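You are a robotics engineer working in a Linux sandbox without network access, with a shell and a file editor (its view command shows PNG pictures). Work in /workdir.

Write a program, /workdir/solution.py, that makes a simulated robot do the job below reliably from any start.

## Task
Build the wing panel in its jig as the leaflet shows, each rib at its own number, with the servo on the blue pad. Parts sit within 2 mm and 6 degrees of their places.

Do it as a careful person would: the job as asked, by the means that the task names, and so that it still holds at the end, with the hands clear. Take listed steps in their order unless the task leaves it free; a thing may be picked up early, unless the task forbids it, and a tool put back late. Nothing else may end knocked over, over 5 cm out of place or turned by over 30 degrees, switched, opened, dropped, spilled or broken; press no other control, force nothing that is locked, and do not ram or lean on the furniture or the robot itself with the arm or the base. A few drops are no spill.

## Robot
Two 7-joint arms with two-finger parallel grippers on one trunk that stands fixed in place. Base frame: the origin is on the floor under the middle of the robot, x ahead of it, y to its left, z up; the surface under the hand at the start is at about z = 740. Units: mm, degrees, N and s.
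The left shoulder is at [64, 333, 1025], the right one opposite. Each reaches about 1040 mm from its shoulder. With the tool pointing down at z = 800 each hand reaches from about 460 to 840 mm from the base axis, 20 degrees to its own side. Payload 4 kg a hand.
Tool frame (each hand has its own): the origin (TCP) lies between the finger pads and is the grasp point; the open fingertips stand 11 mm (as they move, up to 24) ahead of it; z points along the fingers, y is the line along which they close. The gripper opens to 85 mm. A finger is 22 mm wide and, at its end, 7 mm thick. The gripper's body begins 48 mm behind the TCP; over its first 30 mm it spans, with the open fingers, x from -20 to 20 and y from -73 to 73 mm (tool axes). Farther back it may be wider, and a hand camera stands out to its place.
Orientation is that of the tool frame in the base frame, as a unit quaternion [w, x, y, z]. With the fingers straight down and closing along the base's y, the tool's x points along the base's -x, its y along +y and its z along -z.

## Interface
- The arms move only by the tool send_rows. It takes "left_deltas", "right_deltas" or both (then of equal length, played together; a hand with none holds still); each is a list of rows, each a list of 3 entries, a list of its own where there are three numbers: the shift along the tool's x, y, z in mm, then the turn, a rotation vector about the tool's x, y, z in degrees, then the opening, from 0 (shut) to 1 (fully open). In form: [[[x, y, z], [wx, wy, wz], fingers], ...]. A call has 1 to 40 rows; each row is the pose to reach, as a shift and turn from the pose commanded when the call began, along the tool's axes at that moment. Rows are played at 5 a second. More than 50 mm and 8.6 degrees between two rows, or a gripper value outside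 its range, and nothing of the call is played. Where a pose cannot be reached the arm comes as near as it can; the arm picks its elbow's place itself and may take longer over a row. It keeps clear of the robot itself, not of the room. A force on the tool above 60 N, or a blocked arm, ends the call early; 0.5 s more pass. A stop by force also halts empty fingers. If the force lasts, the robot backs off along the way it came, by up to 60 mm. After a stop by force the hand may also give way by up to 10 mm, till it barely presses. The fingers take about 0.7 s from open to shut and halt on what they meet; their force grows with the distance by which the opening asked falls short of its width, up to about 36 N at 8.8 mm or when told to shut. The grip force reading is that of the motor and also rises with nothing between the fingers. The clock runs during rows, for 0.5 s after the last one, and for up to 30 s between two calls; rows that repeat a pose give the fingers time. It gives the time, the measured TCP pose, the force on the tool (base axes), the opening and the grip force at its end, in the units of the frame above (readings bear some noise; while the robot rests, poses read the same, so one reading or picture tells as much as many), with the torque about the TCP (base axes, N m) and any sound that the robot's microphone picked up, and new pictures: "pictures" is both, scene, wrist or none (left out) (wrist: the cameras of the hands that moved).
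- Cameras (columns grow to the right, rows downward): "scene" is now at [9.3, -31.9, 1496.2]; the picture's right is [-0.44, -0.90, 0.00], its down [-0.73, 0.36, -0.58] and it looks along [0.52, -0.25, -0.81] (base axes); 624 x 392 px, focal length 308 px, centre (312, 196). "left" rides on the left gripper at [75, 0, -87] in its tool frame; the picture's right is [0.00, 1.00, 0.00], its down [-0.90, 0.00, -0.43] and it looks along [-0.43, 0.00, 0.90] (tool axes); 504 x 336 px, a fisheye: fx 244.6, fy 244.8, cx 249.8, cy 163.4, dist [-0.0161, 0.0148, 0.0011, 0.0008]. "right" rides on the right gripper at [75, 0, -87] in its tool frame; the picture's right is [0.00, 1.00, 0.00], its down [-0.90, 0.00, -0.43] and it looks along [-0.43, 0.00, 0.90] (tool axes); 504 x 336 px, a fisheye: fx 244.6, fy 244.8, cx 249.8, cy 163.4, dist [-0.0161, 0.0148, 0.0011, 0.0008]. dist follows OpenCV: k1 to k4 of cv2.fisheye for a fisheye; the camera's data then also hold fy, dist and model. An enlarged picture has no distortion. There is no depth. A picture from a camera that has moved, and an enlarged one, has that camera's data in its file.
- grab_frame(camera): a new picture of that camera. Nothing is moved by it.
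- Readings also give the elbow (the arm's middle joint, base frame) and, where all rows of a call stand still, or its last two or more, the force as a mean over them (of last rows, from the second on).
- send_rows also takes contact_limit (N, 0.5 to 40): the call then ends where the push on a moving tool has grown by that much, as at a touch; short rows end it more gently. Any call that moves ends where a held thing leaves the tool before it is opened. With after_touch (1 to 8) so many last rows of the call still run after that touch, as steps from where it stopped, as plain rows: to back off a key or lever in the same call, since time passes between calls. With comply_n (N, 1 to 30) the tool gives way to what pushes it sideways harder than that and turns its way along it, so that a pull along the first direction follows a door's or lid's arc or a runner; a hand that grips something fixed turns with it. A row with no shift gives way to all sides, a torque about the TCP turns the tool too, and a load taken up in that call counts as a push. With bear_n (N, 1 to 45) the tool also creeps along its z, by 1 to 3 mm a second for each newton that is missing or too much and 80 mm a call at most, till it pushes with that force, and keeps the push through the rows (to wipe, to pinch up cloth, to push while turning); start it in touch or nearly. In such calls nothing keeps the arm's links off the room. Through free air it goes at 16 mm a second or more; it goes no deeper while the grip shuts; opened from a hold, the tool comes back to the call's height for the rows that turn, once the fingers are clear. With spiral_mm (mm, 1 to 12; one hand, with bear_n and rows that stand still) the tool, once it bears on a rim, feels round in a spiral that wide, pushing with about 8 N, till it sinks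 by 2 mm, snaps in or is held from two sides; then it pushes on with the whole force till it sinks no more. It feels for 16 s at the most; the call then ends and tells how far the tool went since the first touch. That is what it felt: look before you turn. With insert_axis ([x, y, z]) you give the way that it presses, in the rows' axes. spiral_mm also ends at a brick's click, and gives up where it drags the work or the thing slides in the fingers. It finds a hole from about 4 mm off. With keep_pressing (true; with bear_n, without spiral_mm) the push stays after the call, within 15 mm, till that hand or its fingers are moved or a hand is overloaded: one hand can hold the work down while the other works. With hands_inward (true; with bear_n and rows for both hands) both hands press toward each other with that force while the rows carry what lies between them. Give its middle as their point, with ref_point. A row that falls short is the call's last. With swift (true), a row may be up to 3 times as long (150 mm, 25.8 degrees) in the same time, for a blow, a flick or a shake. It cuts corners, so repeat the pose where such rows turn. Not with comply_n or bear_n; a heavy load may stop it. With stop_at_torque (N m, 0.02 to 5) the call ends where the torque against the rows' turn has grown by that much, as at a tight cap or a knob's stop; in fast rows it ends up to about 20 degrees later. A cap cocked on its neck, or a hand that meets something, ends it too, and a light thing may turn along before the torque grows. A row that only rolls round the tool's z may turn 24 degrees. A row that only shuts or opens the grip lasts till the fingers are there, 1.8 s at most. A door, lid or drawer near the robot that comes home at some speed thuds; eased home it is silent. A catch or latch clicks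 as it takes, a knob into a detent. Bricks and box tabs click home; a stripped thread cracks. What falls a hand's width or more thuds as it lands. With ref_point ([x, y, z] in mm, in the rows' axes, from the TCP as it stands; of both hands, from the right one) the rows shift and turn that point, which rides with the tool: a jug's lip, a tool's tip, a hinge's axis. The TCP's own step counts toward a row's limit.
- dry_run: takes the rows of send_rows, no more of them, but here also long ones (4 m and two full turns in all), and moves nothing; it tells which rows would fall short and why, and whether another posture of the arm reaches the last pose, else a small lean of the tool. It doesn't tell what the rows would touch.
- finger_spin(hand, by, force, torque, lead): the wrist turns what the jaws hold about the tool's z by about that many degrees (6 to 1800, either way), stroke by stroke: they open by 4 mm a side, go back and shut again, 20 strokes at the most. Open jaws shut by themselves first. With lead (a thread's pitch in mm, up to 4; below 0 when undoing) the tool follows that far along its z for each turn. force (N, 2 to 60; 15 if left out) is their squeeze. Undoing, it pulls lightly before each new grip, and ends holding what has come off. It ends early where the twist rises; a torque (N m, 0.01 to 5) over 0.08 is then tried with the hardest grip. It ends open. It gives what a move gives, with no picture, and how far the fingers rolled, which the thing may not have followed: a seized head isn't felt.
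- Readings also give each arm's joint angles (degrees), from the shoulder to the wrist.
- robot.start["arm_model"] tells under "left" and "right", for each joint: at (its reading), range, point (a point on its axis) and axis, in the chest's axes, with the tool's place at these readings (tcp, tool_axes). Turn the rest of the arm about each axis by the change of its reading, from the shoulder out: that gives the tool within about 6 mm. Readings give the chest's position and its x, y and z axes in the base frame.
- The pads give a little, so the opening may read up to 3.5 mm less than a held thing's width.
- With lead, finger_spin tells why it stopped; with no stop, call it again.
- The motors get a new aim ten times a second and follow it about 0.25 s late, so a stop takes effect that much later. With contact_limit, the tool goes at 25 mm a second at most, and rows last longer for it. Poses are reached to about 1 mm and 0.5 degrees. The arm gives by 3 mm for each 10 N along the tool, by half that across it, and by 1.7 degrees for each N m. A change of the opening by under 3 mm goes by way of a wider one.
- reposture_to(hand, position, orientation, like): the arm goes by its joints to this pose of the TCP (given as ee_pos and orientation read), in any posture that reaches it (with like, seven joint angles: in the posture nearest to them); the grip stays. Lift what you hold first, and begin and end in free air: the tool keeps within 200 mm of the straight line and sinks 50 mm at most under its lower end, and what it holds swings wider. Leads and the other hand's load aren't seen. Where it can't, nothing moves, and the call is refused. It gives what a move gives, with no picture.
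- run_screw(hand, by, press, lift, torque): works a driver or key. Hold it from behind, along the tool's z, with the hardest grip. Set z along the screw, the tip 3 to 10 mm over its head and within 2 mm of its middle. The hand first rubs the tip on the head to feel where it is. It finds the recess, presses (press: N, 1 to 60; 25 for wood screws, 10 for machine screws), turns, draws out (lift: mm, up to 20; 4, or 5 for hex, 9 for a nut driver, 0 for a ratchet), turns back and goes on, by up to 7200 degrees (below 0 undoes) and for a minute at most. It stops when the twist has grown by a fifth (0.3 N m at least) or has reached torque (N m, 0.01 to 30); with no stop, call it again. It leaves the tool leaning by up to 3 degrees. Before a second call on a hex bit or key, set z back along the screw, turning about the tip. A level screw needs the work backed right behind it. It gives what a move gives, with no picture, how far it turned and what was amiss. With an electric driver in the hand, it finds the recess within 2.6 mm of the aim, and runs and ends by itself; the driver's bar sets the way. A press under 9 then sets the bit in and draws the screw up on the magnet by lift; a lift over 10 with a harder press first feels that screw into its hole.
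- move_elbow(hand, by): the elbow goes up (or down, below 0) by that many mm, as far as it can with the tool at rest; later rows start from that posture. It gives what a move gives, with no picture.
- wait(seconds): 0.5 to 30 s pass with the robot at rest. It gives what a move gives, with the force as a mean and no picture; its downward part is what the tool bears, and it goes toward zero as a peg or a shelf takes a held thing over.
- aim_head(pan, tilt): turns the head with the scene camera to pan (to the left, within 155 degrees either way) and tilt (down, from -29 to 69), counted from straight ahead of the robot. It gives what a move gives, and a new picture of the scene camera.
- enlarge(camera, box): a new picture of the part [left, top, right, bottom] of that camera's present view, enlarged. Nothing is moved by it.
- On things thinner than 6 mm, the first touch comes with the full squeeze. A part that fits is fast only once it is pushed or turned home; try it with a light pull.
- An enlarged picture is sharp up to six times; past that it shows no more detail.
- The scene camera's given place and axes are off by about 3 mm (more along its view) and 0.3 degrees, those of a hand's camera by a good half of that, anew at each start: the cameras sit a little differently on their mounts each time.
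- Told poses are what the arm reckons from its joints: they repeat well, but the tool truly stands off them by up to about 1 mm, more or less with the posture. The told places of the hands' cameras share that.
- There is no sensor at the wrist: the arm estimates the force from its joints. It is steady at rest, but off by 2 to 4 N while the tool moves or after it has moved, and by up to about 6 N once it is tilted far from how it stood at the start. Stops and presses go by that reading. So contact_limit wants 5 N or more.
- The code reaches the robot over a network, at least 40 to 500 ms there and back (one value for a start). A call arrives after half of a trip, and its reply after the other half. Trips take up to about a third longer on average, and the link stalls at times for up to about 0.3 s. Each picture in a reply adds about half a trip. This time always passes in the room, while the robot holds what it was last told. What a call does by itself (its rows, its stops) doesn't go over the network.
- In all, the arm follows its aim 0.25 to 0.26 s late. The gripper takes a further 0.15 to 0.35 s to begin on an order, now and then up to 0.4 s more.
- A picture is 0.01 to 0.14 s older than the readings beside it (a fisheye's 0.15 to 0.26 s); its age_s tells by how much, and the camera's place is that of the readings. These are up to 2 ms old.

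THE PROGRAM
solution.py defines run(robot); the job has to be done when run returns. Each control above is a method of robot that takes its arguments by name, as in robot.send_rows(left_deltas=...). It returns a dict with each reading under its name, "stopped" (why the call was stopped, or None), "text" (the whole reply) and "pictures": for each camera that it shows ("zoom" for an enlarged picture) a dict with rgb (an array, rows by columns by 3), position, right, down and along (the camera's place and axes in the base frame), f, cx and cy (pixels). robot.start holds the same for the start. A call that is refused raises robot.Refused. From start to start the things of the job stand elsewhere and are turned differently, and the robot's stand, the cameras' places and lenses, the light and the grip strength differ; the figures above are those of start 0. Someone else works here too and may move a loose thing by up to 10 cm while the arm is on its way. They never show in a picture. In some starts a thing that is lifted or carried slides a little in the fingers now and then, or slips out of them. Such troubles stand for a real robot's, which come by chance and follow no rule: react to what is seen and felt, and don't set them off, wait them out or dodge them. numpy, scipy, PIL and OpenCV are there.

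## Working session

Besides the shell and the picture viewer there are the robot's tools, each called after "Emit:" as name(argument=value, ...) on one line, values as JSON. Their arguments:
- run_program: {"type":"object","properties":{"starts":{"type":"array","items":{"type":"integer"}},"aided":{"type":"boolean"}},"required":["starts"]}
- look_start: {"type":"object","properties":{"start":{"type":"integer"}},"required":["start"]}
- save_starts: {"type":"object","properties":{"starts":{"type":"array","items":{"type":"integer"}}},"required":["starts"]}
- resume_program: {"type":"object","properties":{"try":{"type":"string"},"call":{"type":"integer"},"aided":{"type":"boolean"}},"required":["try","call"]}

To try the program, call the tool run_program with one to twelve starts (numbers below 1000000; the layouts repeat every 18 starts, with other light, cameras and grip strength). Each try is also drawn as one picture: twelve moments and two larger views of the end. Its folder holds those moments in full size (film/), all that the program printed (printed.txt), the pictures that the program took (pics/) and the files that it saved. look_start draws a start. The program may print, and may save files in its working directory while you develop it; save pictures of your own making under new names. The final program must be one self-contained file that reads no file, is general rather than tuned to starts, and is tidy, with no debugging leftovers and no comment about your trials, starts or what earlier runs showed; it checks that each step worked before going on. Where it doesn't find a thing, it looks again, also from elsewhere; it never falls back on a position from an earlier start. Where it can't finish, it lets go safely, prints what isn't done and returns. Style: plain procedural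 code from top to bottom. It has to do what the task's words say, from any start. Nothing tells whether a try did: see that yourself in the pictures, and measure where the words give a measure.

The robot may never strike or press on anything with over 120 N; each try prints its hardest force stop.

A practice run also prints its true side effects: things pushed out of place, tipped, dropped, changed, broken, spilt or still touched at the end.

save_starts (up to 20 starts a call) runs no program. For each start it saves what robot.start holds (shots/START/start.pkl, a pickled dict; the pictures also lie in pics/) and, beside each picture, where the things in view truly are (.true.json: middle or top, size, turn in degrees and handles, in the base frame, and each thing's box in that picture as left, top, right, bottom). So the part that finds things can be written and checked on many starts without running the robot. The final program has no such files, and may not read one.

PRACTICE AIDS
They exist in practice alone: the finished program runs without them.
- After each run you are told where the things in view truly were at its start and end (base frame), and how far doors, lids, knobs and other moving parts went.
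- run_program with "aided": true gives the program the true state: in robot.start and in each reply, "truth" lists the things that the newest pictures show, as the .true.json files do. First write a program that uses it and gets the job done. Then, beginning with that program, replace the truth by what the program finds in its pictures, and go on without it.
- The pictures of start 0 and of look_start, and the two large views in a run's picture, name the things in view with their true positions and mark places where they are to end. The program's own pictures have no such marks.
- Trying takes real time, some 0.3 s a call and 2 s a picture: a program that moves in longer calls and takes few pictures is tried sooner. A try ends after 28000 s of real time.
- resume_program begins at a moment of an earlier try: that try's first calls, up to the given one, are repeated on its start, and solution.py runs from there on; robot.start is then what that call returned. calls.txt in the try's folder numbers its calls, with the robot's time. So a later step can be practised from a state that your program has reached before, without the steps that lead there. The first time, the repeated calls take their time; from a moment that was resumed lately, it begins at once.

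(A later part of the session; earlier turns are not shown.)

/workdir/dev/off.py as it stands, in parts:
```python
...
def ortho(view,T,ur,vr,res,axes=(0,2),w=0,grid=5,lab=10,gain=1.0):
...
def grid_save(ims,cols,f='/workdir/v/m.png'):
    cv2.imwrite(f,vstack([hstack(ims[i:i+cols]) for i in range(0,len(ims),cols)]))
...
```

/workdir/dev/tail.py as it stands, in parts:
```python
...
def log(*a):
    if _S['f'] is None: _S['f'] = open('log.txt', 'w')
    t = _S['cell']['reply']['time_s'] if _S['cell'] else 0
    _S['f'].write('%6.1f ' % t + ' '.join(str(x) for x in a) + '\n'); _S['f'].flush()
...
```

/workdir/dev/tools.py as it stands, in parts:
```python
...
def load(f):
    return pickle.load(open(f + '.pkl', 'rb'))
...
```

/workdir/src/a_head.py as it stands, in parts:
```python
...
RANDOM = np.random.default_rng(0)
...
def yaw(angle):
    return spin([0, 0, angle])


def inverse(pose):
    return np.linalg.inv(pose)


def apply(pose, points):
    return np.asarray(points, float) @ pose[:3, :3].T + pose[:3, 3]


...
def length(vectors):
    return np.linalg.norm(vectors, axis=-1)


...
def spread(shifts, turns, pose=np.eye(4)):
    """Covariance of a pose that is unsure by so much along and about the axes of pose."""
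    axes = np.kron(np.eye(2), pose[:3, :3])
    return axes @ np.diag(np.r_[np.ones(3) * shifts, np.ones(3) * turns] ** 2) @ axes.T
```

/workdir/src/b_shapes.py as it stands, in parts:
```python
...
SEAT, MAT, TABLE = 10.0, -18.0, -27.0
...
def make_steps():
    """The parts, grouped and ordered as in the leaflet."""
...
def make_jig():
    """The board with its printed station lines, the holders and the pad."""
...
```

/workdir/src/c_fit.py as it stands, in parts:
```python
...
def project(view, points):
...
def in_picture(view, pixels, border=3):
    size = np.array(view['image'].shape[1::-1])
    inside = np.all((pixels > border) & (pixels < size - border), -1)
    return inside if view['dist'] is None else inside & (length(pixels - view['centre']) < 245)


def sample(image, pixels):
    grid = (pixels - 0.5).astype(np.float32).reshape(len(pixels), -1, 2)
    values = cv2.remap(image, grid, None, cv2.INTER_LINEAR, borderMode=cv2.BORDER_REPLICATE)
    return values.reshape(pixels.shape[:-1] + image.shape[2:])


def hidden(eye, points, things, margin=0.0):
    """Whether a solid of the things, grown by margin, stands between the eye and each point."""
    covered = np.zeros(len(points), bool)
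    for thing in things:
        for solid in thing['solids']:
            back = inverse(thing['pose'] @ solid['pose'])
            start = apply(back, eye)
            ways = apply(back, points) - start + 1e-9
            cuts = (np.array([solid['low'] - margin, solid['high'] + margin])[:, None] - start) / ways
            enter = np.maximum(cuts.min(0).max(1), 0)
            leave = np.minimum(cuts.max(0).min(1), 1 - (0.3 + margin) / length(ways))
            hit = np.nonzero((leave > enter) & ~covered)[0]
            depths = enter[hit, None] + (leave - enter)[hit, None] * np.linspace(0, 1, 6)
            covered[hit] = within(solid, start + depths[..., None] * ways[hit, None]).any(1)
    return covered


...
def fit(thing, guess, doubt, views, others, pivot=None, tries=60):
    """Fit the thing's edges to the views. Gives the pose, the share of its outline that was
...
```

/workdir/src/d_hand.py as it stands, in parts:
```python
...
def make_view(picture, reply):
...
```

```bash
cd /workdir; cat >> dev/off.py <<'E'
def load_view(run,n):
    p=pickle.load(open('/workdir/runs/%s/v%03d.pkl'%(run,n),'rb')); v=make_view(p,p['state']); v['pose']=p['fixed']; v['state']=p['state']; v['jig']=p['jig']; v['poses']=p['poses']; v['hand']=p['hand']; v['id']=n; return v
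def bgr(v,label=None):
    im=v['image'][:,:,::-1].clip(0,255).astype(np.uint8).copy()
    cv2.putText(im,str(label if label is not None else v.get('id','')),(3,14),0,.5,(0,255,255),1); return im
def off_cell(jig=None,poses=None):
    steps=make_steps(); cell=dict(jig=make_jig(),steps=steps,parts=sum(steps,[])); cell['jig']['pose']=jig
    for h,sg in(('left',1),('right',-1)): cell[h]=dict(shoulder=np.array([62,334*sg,1025.]),mount=np.eye(4),opening=85.)
    for p in cell['parts']: p['pose']=(poses or {}).get(p['name'])
    return cell
def P(cell,name): return [p for p in cell['parts'] if p['name']==name][0]
E
cat > dev/show.py <<'E'
exec(open('/workdir/dev/off.py').read())
run,cols=sys.argv[1],int(sys.argv[2]); ns=[]
for a in sys.argv[3:]:
    ns+= list(range(int(a.split('-')[0]),int(a.split('-')[1])+1)) if '-' in a else [int(a)]
grid_save([bgr(load_view(run,n)) for n in ns],cols)
E
python3 dev/show.py 011_start4 3 1 2 5-14; cat runs/011_start4/log.txt | cut -c1-170 | head -30
```

```text
   4.5    . l 17 [ 420.  480. 1080.] h-180 s0 res [0.2 0.1 0.1 0.  0.  0. ] F [-0.1, -0.6, 0.2] gap 85.3 
   8.5    . l 17 [ 420.  480. 1080.] h-90 s50 res [ 0.1  0.  -0.3  0.2  0.1 -0.1] F [-0.9, -1.3, 0.7] gap 85.3 
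  13.5    . r 22 [ 466.3 -349.7 1054. ] h-28 s17 res [ 0.7  0.4 -0.2 -0.  -0.   0.1] F [0.3, -1.0, 0.7] gap 85.3 
  15.4    . r 6 [ 479.3 -320.  1062.6] h-0 s20 res [-1.  -0.2 -0.2 -0.1  0.2 -0.2] F [0.0, -1.8, 0.3] gap 85.3 
  15.4    view 1 right 
  19.9    . r 16 [ 40.   15.3 149.3] h-90 s12 res [ 0.2  0.2 -0.1 -0.2  0.1  0. ] F [0.6, -1.0, 0.2] gap 85.3 
  19.9    view 2 right 
  25.1    . r 22 [ 40.  -10.5 149.3] h62 s8 res [-0.  -0.2  0.6  0.1  0.1  0.1] F [1.3, 0.1, 0.3] gap 85.3 
  27.0    . r 6 [ 40.  -15.3 149.3] h90 s12 res [ 0.6  0.2 -0.  -0.1  0.4  0.2] F [0.9, -0.6, 0.3] gap 85.3 
  27.0    view 3 right 
  31.0    . r 16 [ 14.7  -0.  149.3] h-0 s12 res [ 0.2 -0.2 -0.6 -0.  -0.1 -0.2] F [0.9, -0.3, 0.1] gap 85.3 
  31.0    view 4 right 
  32.9    . r 5 [-20.  -19.1  76. ] h-0 s0 res [-0.7  0.4  0.4 -0.2 -0.1 -0.1] F [0.6, -1.1, 0.4] gap 0.0 
  34.6    . r 5 [-20. -19.  36.] h-0 s0 res [-0.4 -0.3 -0.3 -0.1  0.2 -0.1] F [1.4, -0.3, -0.3] gap 0.0 
  37.3    . r 15 [-20.3 -19.3  13.7] h-0 s0 res [ 0.7  0.1 10.1 -0.   0.   0. ] F [0.8, -1.0, 0.2] gap 0.0 row 10 (right hand): the force on the tool changed by as mu
  38.8    . r 4 [-20.  -19.2  96. ] h-0 s0 res [ 0.1 -0.1  0.1 -0.1  0.2 -0.1] F [0.9, -0.5, -0.8] gap 0.0 
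  42.6    . r 16 [ 60.  259.3  92.6] h90 s20 res [-1.3  0.1  0.6  0.3  0.   0.3] F [0.7, -1.0, 0.1] gap 84.7 
  42.6    view 5 right 
  46.7    . r 16 [-109.9  300.    96.6] h-0 s15 res [-0.1 -0.5 -0.1 -0.1 -0.  -0. ] F [1.3, -0.9, 0.3] gap 84.7 
  46.7    view 6 right 
  48.9    . r 7 [ 49.3 280.   92.6] h-0 s20 res [-0.3  0.8  0.1  0.2  0.1  0. ] F [0.1, -0.5, -0.1] gap 84.7 
  48.9    view 7 right 
  48.9 unreachable -110 80 200
  48.9 unreachable -110 -150 200
  53.6    . r 19 [  20.  -358.8  121.3] h90 s10 res [ 2.3 -0.2 -1.5  0.1 -0.1 -0.1] F [1.4, -0.1, -0.8] gap 84.7 
  53.6    view 8 right 
  58.9    . r 22 [  20.4 -318.5  113.9] h-57 s14 res [ 0.7 -0.2  1.2  0.1  0.1  0.2] F [1.3, -0.2, -0.8] gap 84.7 
  60.9    . r 7 [  20.  -309.3  112.6] h-90 s20 res [-0.3  0.2 -0.4 -0.1 -0.1 -0.1] F [1.6, -1.0, -0.5] gap 84.7 
  60.9    view 9 right 
  63.1    . r 7 [ -60.  -448.8   89.5] h-90 s25 res [-0.1 -0.  -0.5  0.3 -0.1  0. ] F [0.7, -0.2, 0.2] gap 84.7 Traceback (most recent call last):
  File "/workdir/dev/show.py", line 5, in <module>
    grid_save([bgr(load_view(run,n)) for n in ns],cols)
                   ~~~~~~~~~^^^^^^^
  File "<string>", line 42, in load_view
FileNotFoundError: [Errno 2] No such file or directory: '/workdir/runs/011_start4/v013.pkl'
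```

View /workdir/v/m.png

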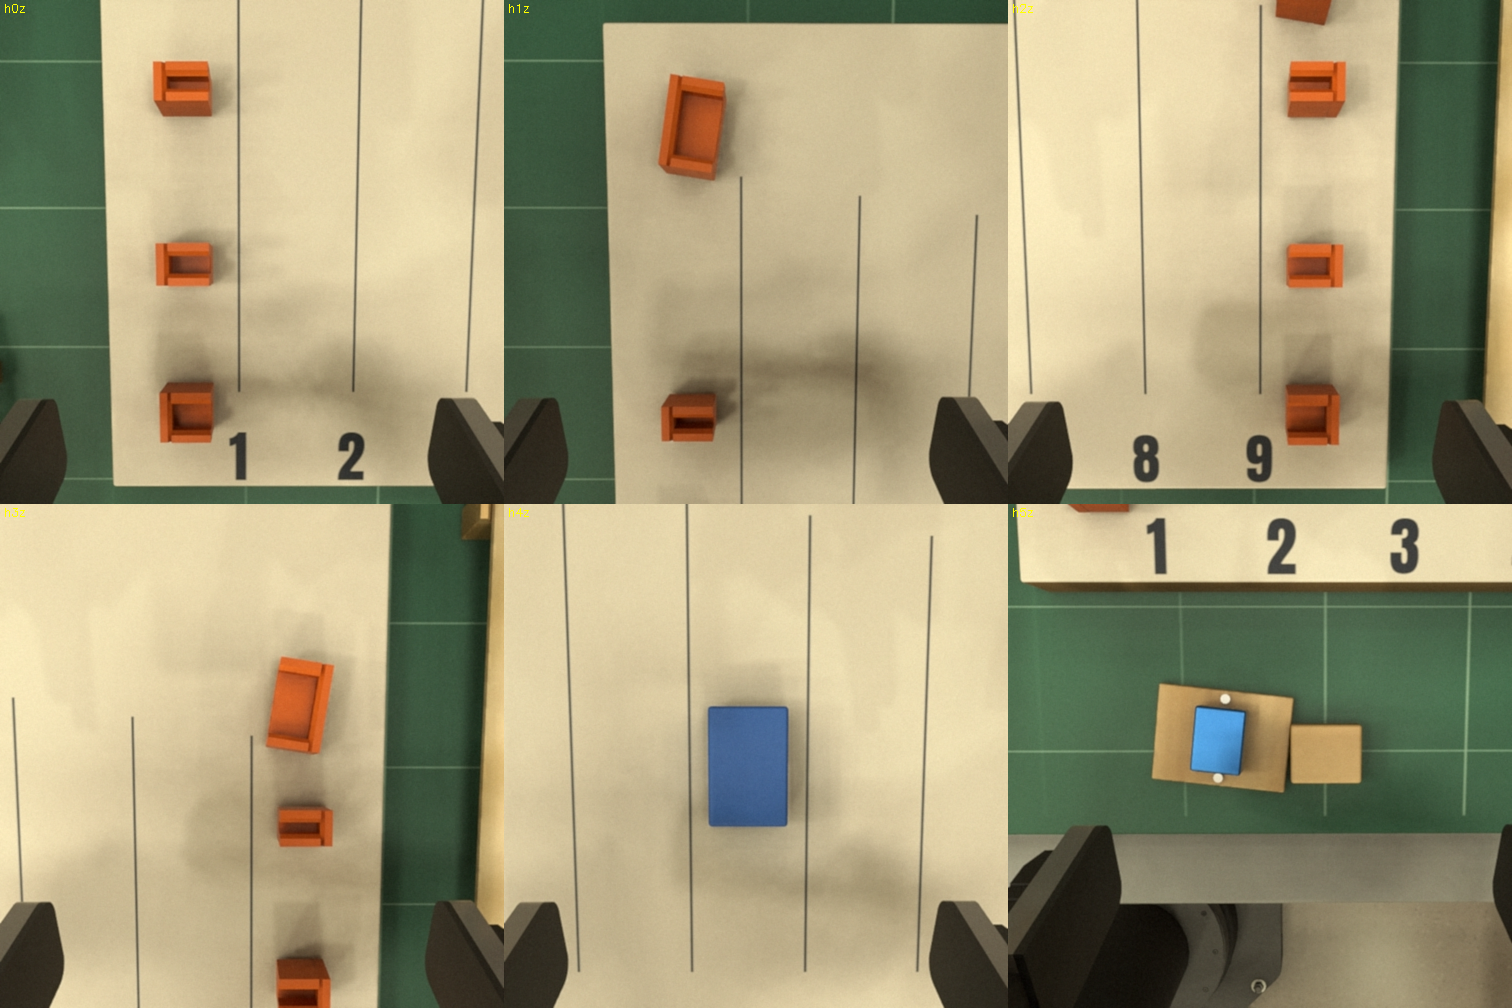

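```bash
cd /workdir; python3 dev/show.py 011_start4 3 1 5-12
```

```text
(no output)
```

View /workdir/v/m.png

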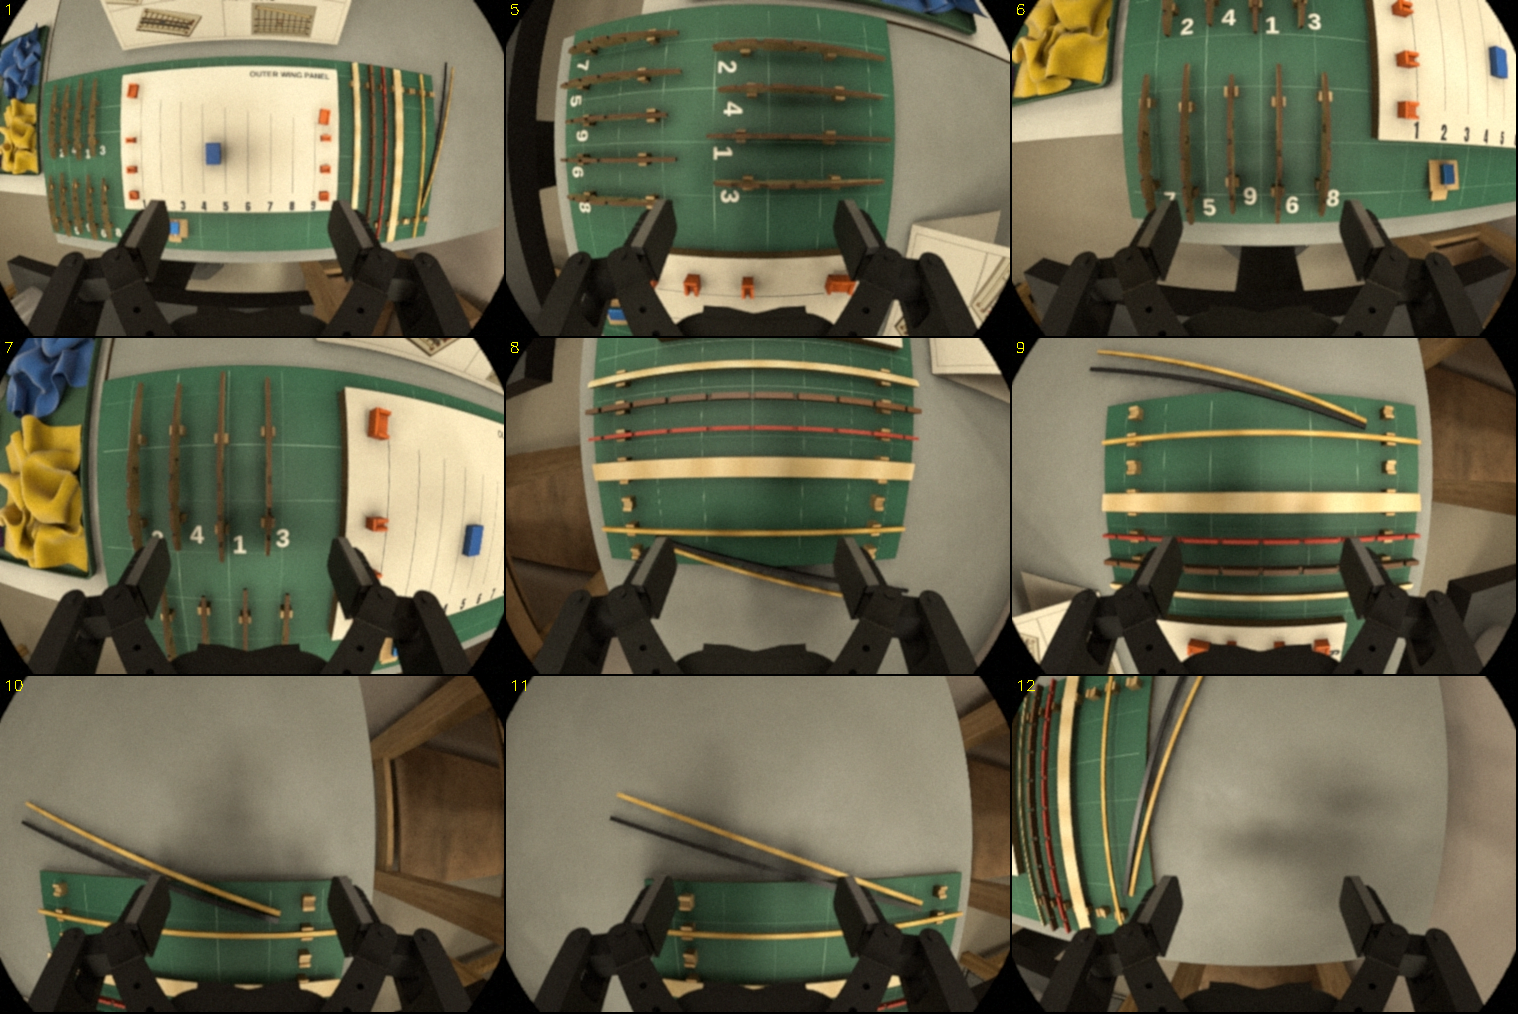

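```bash
cd /workdir; cat > /tmp/col.py <<'E'
exec(open('/workdir/dev/off.py').read())
import collections
def logc(c):
    l=np.log(c+4); return np.stack([l[...,0]-l[...,1],l[...,2]-l[...,1],l.mean(-1)],-1)
allp={}
for run in ['011_start%d'%s for s in (4,8,1,7,12,15)]:
    n=len(glob.glob('/workdir/runs/%s/v*.pkl'%run)); V=[load_view(run,i) for i in range(5,n+1)]
    J=V[-1]['jig']; cell=off_cell(J); out=collections.defaultdict(list); shares=[]
    for p in cell['parts'][:]:
        if p['kind']=='servo': continue
        r=fit(p,J@p['rack'],spread(1.5,(1,.4,.4)),V,[cell['jig']])
        shares.append('%.2f'%r['share'])
        if r['share']>0.55: p['pose']=r['pose']
    print(run,shares)
    W=load_view(run,4)
    pts=apply(J,np.c_[RANDOM.uniform(-30,150,300),RANDOM.uniform(-150,150,300),np.zeros(300)])
    px=project(W,pts); ok=in_picture(W,px)&~hidden(W['pose'][:3,3],pts,W['hands'],3)
    white=np.median(logc(sample(W['image'],px[ok][:,None])[:,0]),0)
    lv_=[]
    for v in V:
        eye=v['pose'][:3,3]
        def grab(pts):
            px=project(v,pts); ok=in_picture(v,px)&~hidden(eye,pts,v['hands'],3)&(length(pts-eye)<330)
            return logc(sample(v['image'],px[ok][:,None])[:,0]) if ok.sum() else np.zeros((0,3))
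        m=grab(apply(J,np.c_[RANDOM.uniform(-150,190,900),RANDOM.uniform(200,430,900)*RANDOM.choice([-1,1],900),np.zeros(900)+MAT]))
        if len(m)<30: continue
        m=m[m[:,0]<np.median(m[:,0])+.1]; ref=np.r_[white[:2],np.median(m[:,2])]; lv_.append(ref[2])
        out['mat'].append(m-ref)
        out['board'].append(grab(apply(J,np.c_[RANDOM.uniform(-30,150,300),RANDOM.uniform(-150,150,300),np.zeros(300)]))-ref)
        out['table'].append(grab(apply(J,np.c_[RANDOM.uniform(-150,150,300),RANDOM.uniform(-650,-450,300),np.zeros(300)+TABLE]))-ref)
        for p in cell['parts']:
            if p['pose'] is not None: out[p['colour']].append(grab(apply(p['pose'],p['core']))-ref)
    print('  white',white,'mat levels',np.array(lv_))
    for k,x in out.items():
        x=np.concatenate(x); allp.setdefault(k,[]).append(x)
for k,xs in allp.items():
    print(k)
    for x in xs:
        if len(x)>5: print('    ',len(x),np.median(x,0),np.percentile(x,10,0),np.percentile(x,90,0))
E
python3 /tmp/col.py
```

```text
011_start4 ['0.65', '0.72', '0.75', '0.83', '0.65', '0.61', '0.67', '0.60', '0.63', '0.64', '0.63', '0.65', '0.64', '0.22', '0.84', '0.20']Traceback (most recent call last):
  File "/tmp/col.py", line 18, in <module>
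    white=np.median(logc(sample(W['image'],px[ok][:,None])[:,0]),0)
                         ~~~~~~^^^^^^^^^^^^^^^^^^^^^^^^^^^
  File "/workdir/src/c_fit.py", line 22, in sample
    grid = (pixels - 0.5).astype(np.float32).reshape(len(pixels), -1, 2)
ValueError: cannot reshape array of size 0 into shape (0,newaxis,2)
```

```bash
cd /workdir; python3 - <<'E'
s=open('/workdir/src/c_fit.py').read()
s=s.replace("""            enter = np.maximum(cuts.min(0).max(1), 0)
""","""            enter = cuts.min(0).max(1)
""").replace("hit = np.nonzero((leave > enter) & ~covered)[0]","hit = np.nonzero((enter > 0) & (leave > enter) & ~covered)[0]")
s=s.replace("""def sample(image, pixels):
    grid = (pixels - 0.5).astype(np.float32).reshape(len(pixels), -1, 2)
    values = cv2.remap(image, grid, None, cv2.INTER_LINEAR, borderMode=cv2.BORDER_REPLICATE)
    return values.reshape(pixels.shape[:-1] + image.shape[2:])
""","""def sample(image, pixels):
    count = pixels.size // 2
    grid = np.resize(np.r_[pixels.ravel() - 0.5, 0, 0].astype(np.float32), (count // 512 + 1, 512, 2))
    values = cv2.remap(image, grid, None, cv2.INTER_LINEAR, borderMode=cv2.BORDER_REPLICATE)
    return values.reshape(-1, *image.shape[2:])[:count].reshape(pixels.shape[:-1] + image.shape[2:])
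""")
open('/workdir/src/c_fit.py','w').write(s)
E
python3 /tmp/col.py
```

```text
011_start4 ['0.65', '0.72', '0.75', '0.83', '0.65', '0.61', '0.67', '0.60', '0.63', '0.64', '0.63', '0.65', '0.64', '0.22', '0.84', '0.20']
  white [ 0.07 -0.2   5.31] mat levels [4.38 4.48 4.42 4.29 4.36 4.05 4.18 4.48]
011_start8 ['0.67', '0.74', '0.82', '0.88', '0.74', '0.69', '0.77', '0.69', '0.68', '0.71', '0.72', '0.70', '0.67', '0.26', '0.24', '0.28']
  white [ 0.05 -0.21  5.34] mat levels [4.41 4.44 4.41 4.43 4.26 4.37 4.36 4.49]
011_start1 ['0.25', '0.82', '0.74', '0.90', '0.77', '0.71', '0.77', '0.73', '0.65', '0.71', '0.71', '0.74', '0.69', '0.32', '0.25', '0.80']
  white [ 0.05 -0.23  5.37] mat levels [4.42 4.46 4.49 4.43 4.41 4.33 4.33 4.29 4.24 4.41]
011_start7 ['0.74', '0.79', '0.81', '0.16', '0.76', '0.72', '0.76', '0.70', '0.70', '0.74', '0.76', '0.75', '0.71', '0.79', '0.79', '0.82']
  white [ 0.12 -0.25  5.24] mat levels [4.32 4.28 4.23 4.34 4.08 4.03 4.13 3.88 4.07 4.16]
011_start12 ['0.67', '0.14', '0.77', '0.85', '0.69', '0.65', '0.70', '0.64', '0.66', '0.67', '0.69', '0.68', '0.67', '0.69', '0.83', '0.86']
  white [ 0.04 -0.23  5.23] mat levels [4.2  4.18 4.23 4.02 4.   3.93 4.02 4.13]
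011_start15 ['0.82', '0.82', '0.85', '0.91', '0.76', '0.72', '0.76', '0.75', '0.68', '0.71', '0.72', '0.70', '0.70', '0.80', '0.26', '0.84']
  white [ 0.02 -0.16  5.26] mat levels [4.21 4.24 4.08 4.25 3.94 4.1  4.05 4.11]
mat
     1423 [-0.38 -0.11  0.  ] [-0.47 -0.15 -0.34] [-0.29 -0.07  0.18]
     1290 [-0.38 -0.1   0.  ] [-0.48 -0.13 -0.26] [-0.3  -0.07  0.19]
     1683 [-0.39 -0.11  0.  ] [-0.48 -0.15 -0.29] [-0.31 -0.08  0.18]
     1698 [-0.39 -0.11  0.  ] [-0.49 -0.15 -0.3 ] [-0.3  -0.07  0.19]
     1420 [-0.4 -0.1  0. ] [-0.5  -0.14 -0.25] [-0.32 -0.07  0.19]
     1279 [-0.42 -0.1   0.  ] [-0.52 -0.14 -0.29] [-0.33 -0.06  0.18]
board
     165 [-0.   -0.    0.96] [-0.04 -0.01  0.9 ] [0.01 0.01 1.  ]
     276 [-0.    0.    0.93] [-0.01 -0.01  0.79] [0.01 0.02 1.15]
     257 [-0.    0.    0.94] [-0.04 -0.02  0.8 ] [0.02 0.02 1.06]
     271 [-0.    0.    0.93] [-0.01 -0.01  0.77] [0.01 0.01 1.21]
     150 [ 0.   -0.01  0.9 ] [-0.   -0.02  0.81] [0.01 0.   0.99]
     301 [-0.   -0.    1.04] [-0.01 -0.01  0.94] [0.01 0.01 1.18]
table
     1019 [-0.03  0.03  0.68] [-0.04  0.01  0.28] [-0.01  0.05  0.85]
     625 [-0.03  0.03  0.52] [-0.04  0.02  0.3 ] [-0.02  0.03  0.62]
     1011 [-0.02  0.02  0.61] [-0.03  0.01  0.39] [-0.01  0.04  0.71]
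     1035 [-0.03  0.02  0.67] [-0.04 -0.15  0.45] [0.07 0.03 0.92]
     992 [-0.03  0.03  0.71] [-0.04  0.02  0.53] [-0.02  0.04  0.88]
     625 [-0.04  0.04  0.65] [-0.06  0.02  0.47] [-0.03  0.06  0.77]
walnut
     293 [ 0.21 -0.14  0.21] [ 0.16 -0.26 -0.5 ] [ 0.29 -0.04  0.4 ]
     192 [ 0.26 -0.25 -0.28] [ 0.18 -0.48 -0.89] [ 0.32 -0.1   0.15]
     362 [ 0.23 -0.16  0.14] [ 0.15 -0.6  -0.83] [ 0.35 -0.05  0.43]
     278 [ 0.21 -0.14  0.3 ] [ 0.16 -0.39 -0.55] [ 0.29 -0.06  0.39]
     194 [ 0.25 -0.27 -0.24] [ 0.17 -0.64 -1.01] [ 0.32 -0.1   0.25]
red
     225 [ 0.66 -0.07  0.28] [ 0.59 -0.14 -0.17] [ 0.8  -0.03  0.4 ]
     156 [ 0.8  -0.12 -0.02] [ 0.7  -0.33 -0.78] [ 0.94 -0.07  0.26]
     285 [ 0.72 -0.09  0.14] [ 0.64 -0.28 -0.51] [ 0.92 -0.04  0.37]
     282 [ 0.72 -0.08  0.22] [ 0.65 -0.28 -0.57] [ 0.96 -0.03  0.42]
     159 [ 0.82 -0.11 -0.03] [ 0.65 -0.29 -0.74] [ 1.01 -0.03  0.32]
balsa
     618 [ 0.07 -0.17  0.9 ] [ 0.01 -0.23  0.64] [ 0.1  -0.11  1.01]
     442 [ 0.08 -0.18  0.89] [ 0.04 -0.26  0.62] [ 0.1  -0.12  1.03]
     800 [ 0.07 -0.17  0.89] [ 0.03 -0.24  0.7 ] [ 0.11 -0.11  1.01]
     395 [ 0.06 -0.16  1.02] [ 0.03 -0.23  0.72] [ 0.09 -0.1   1.15]
     614 [ 0.07 -0.17  0.99] [ 0.05 -0.25  0.82] [ 0.1  -0.12  1.1 ]
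     442 [ 0.07 -0.18  1.  ] [ 0.06 -0.26  0.7 ] [ 0.1  -0.12  1.14]
ply
     1521 [ 0.16 -0.27 -0.18] [ 0.09 -0.38 -0.46] [ 0.21 -0.19  0.01]
     1738 [ 0.16 -0.28 -0.11] [ 0.1  -0.41 -0.36] [ 0.22 -0.2   0.05]
     1732 [ 0.16 -0.29 -0.13] [ 0.1  -0.41 -0.37] [ 0.23 -0.22  0.03]
     1725 [ 0.17 -0.3  -0.15] [ 0.1  -0.45 -0.41] [ 0.23 -0.21  0.04]
     1517 [ 0.15 -0.28 -0.11] [ 0.09 -0.39 -0.3 ] [ 0.21 -0.2   0.04]
     1745 [ 0.15 -0.28 -0.08] [ 0.08 -0.41 -0.29] [ 0.22 -0.19  0.07]
spruce
     258 [ 0.15 -0.42  0.7 ] [ 0.09 -0.51  0.45] [ 0.19 -0.33  0.92]
     255 [ 0.15 -0.44  0.71] [ 0.11 -0.54  0.49] [ 0.19 -0.34  0.84]
     514 [ 0.15 -0.45  0.79] [ 0.11 -0.55  0.51] [ 0.19 -0.33  0.94]
     497 [ 0.14 -0.43  0.84] [ 0.12 -0.53  0.65] [ 0.18 -0.34  1.  ]
     168 [ 0.15 -0.46  0.75] [ 0.13 -0.53  0.6 ] [ 0.18 -0.39  0.89]
carbon
     225 [-0.03  0.03 -0.33] [-0.08 -0.04 -0.69] [0.03 0.09 0.15]
     189 [-0.05  0.04 -0.2 ] [-0.07 -0.01 -0.52] [-0.02  0.1   0.3 ]
     150 [-0.05  0.04 -0.35] [-0.1  -0.02 -0.66] [0.   0.13 0.33]
```

```bash
cd /workdir; cat > /tmp/sv.py <<'E'
exec(open('/workdir/dev/off.py').read())
ims=[]
# leaflet + rests in ortho at table level, from the first (high) view of each run
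for s in (4,8,1,7,12,15):
    v=load_view('011_start%d'%s,1); J=load_view('011_start%d'%s,6)['jig']
    im=ortho(v,J@yaw(-90),(-480,620),(120,340),0.68,axes=(0,1),w=TABLE,grid=50,lab=50)
    ims.append(im)
grid_save(ims,2)
ims=[]
for s in (8,15):
    run='011_start%d'%s; J=load_view(run,6)['jig']
    n=len(glob.glob('/workdir/runs/%s/v*.pkl'%run))
    v=load_view(run,5); ims.append(ortho(v,J,(-170,200),(230,420),2,axes=(0,1),w=-6,grid=10,lab=20))
    for i in range(6,n+1):
        v=load_view(run,i); e=apply(inverse(J),v['pose'][:3,3])
        if abs(e[1]+350)<5: ims.append(ortho(v,J,(-170,200),(-440,-215),2,axes=(0,1),w=-4,grid=10,lab=20))
grid_save(ims,2,'/workdir/v/m1.png')
E
python3 /tmp/sv.py
```

```text
(no output)
```

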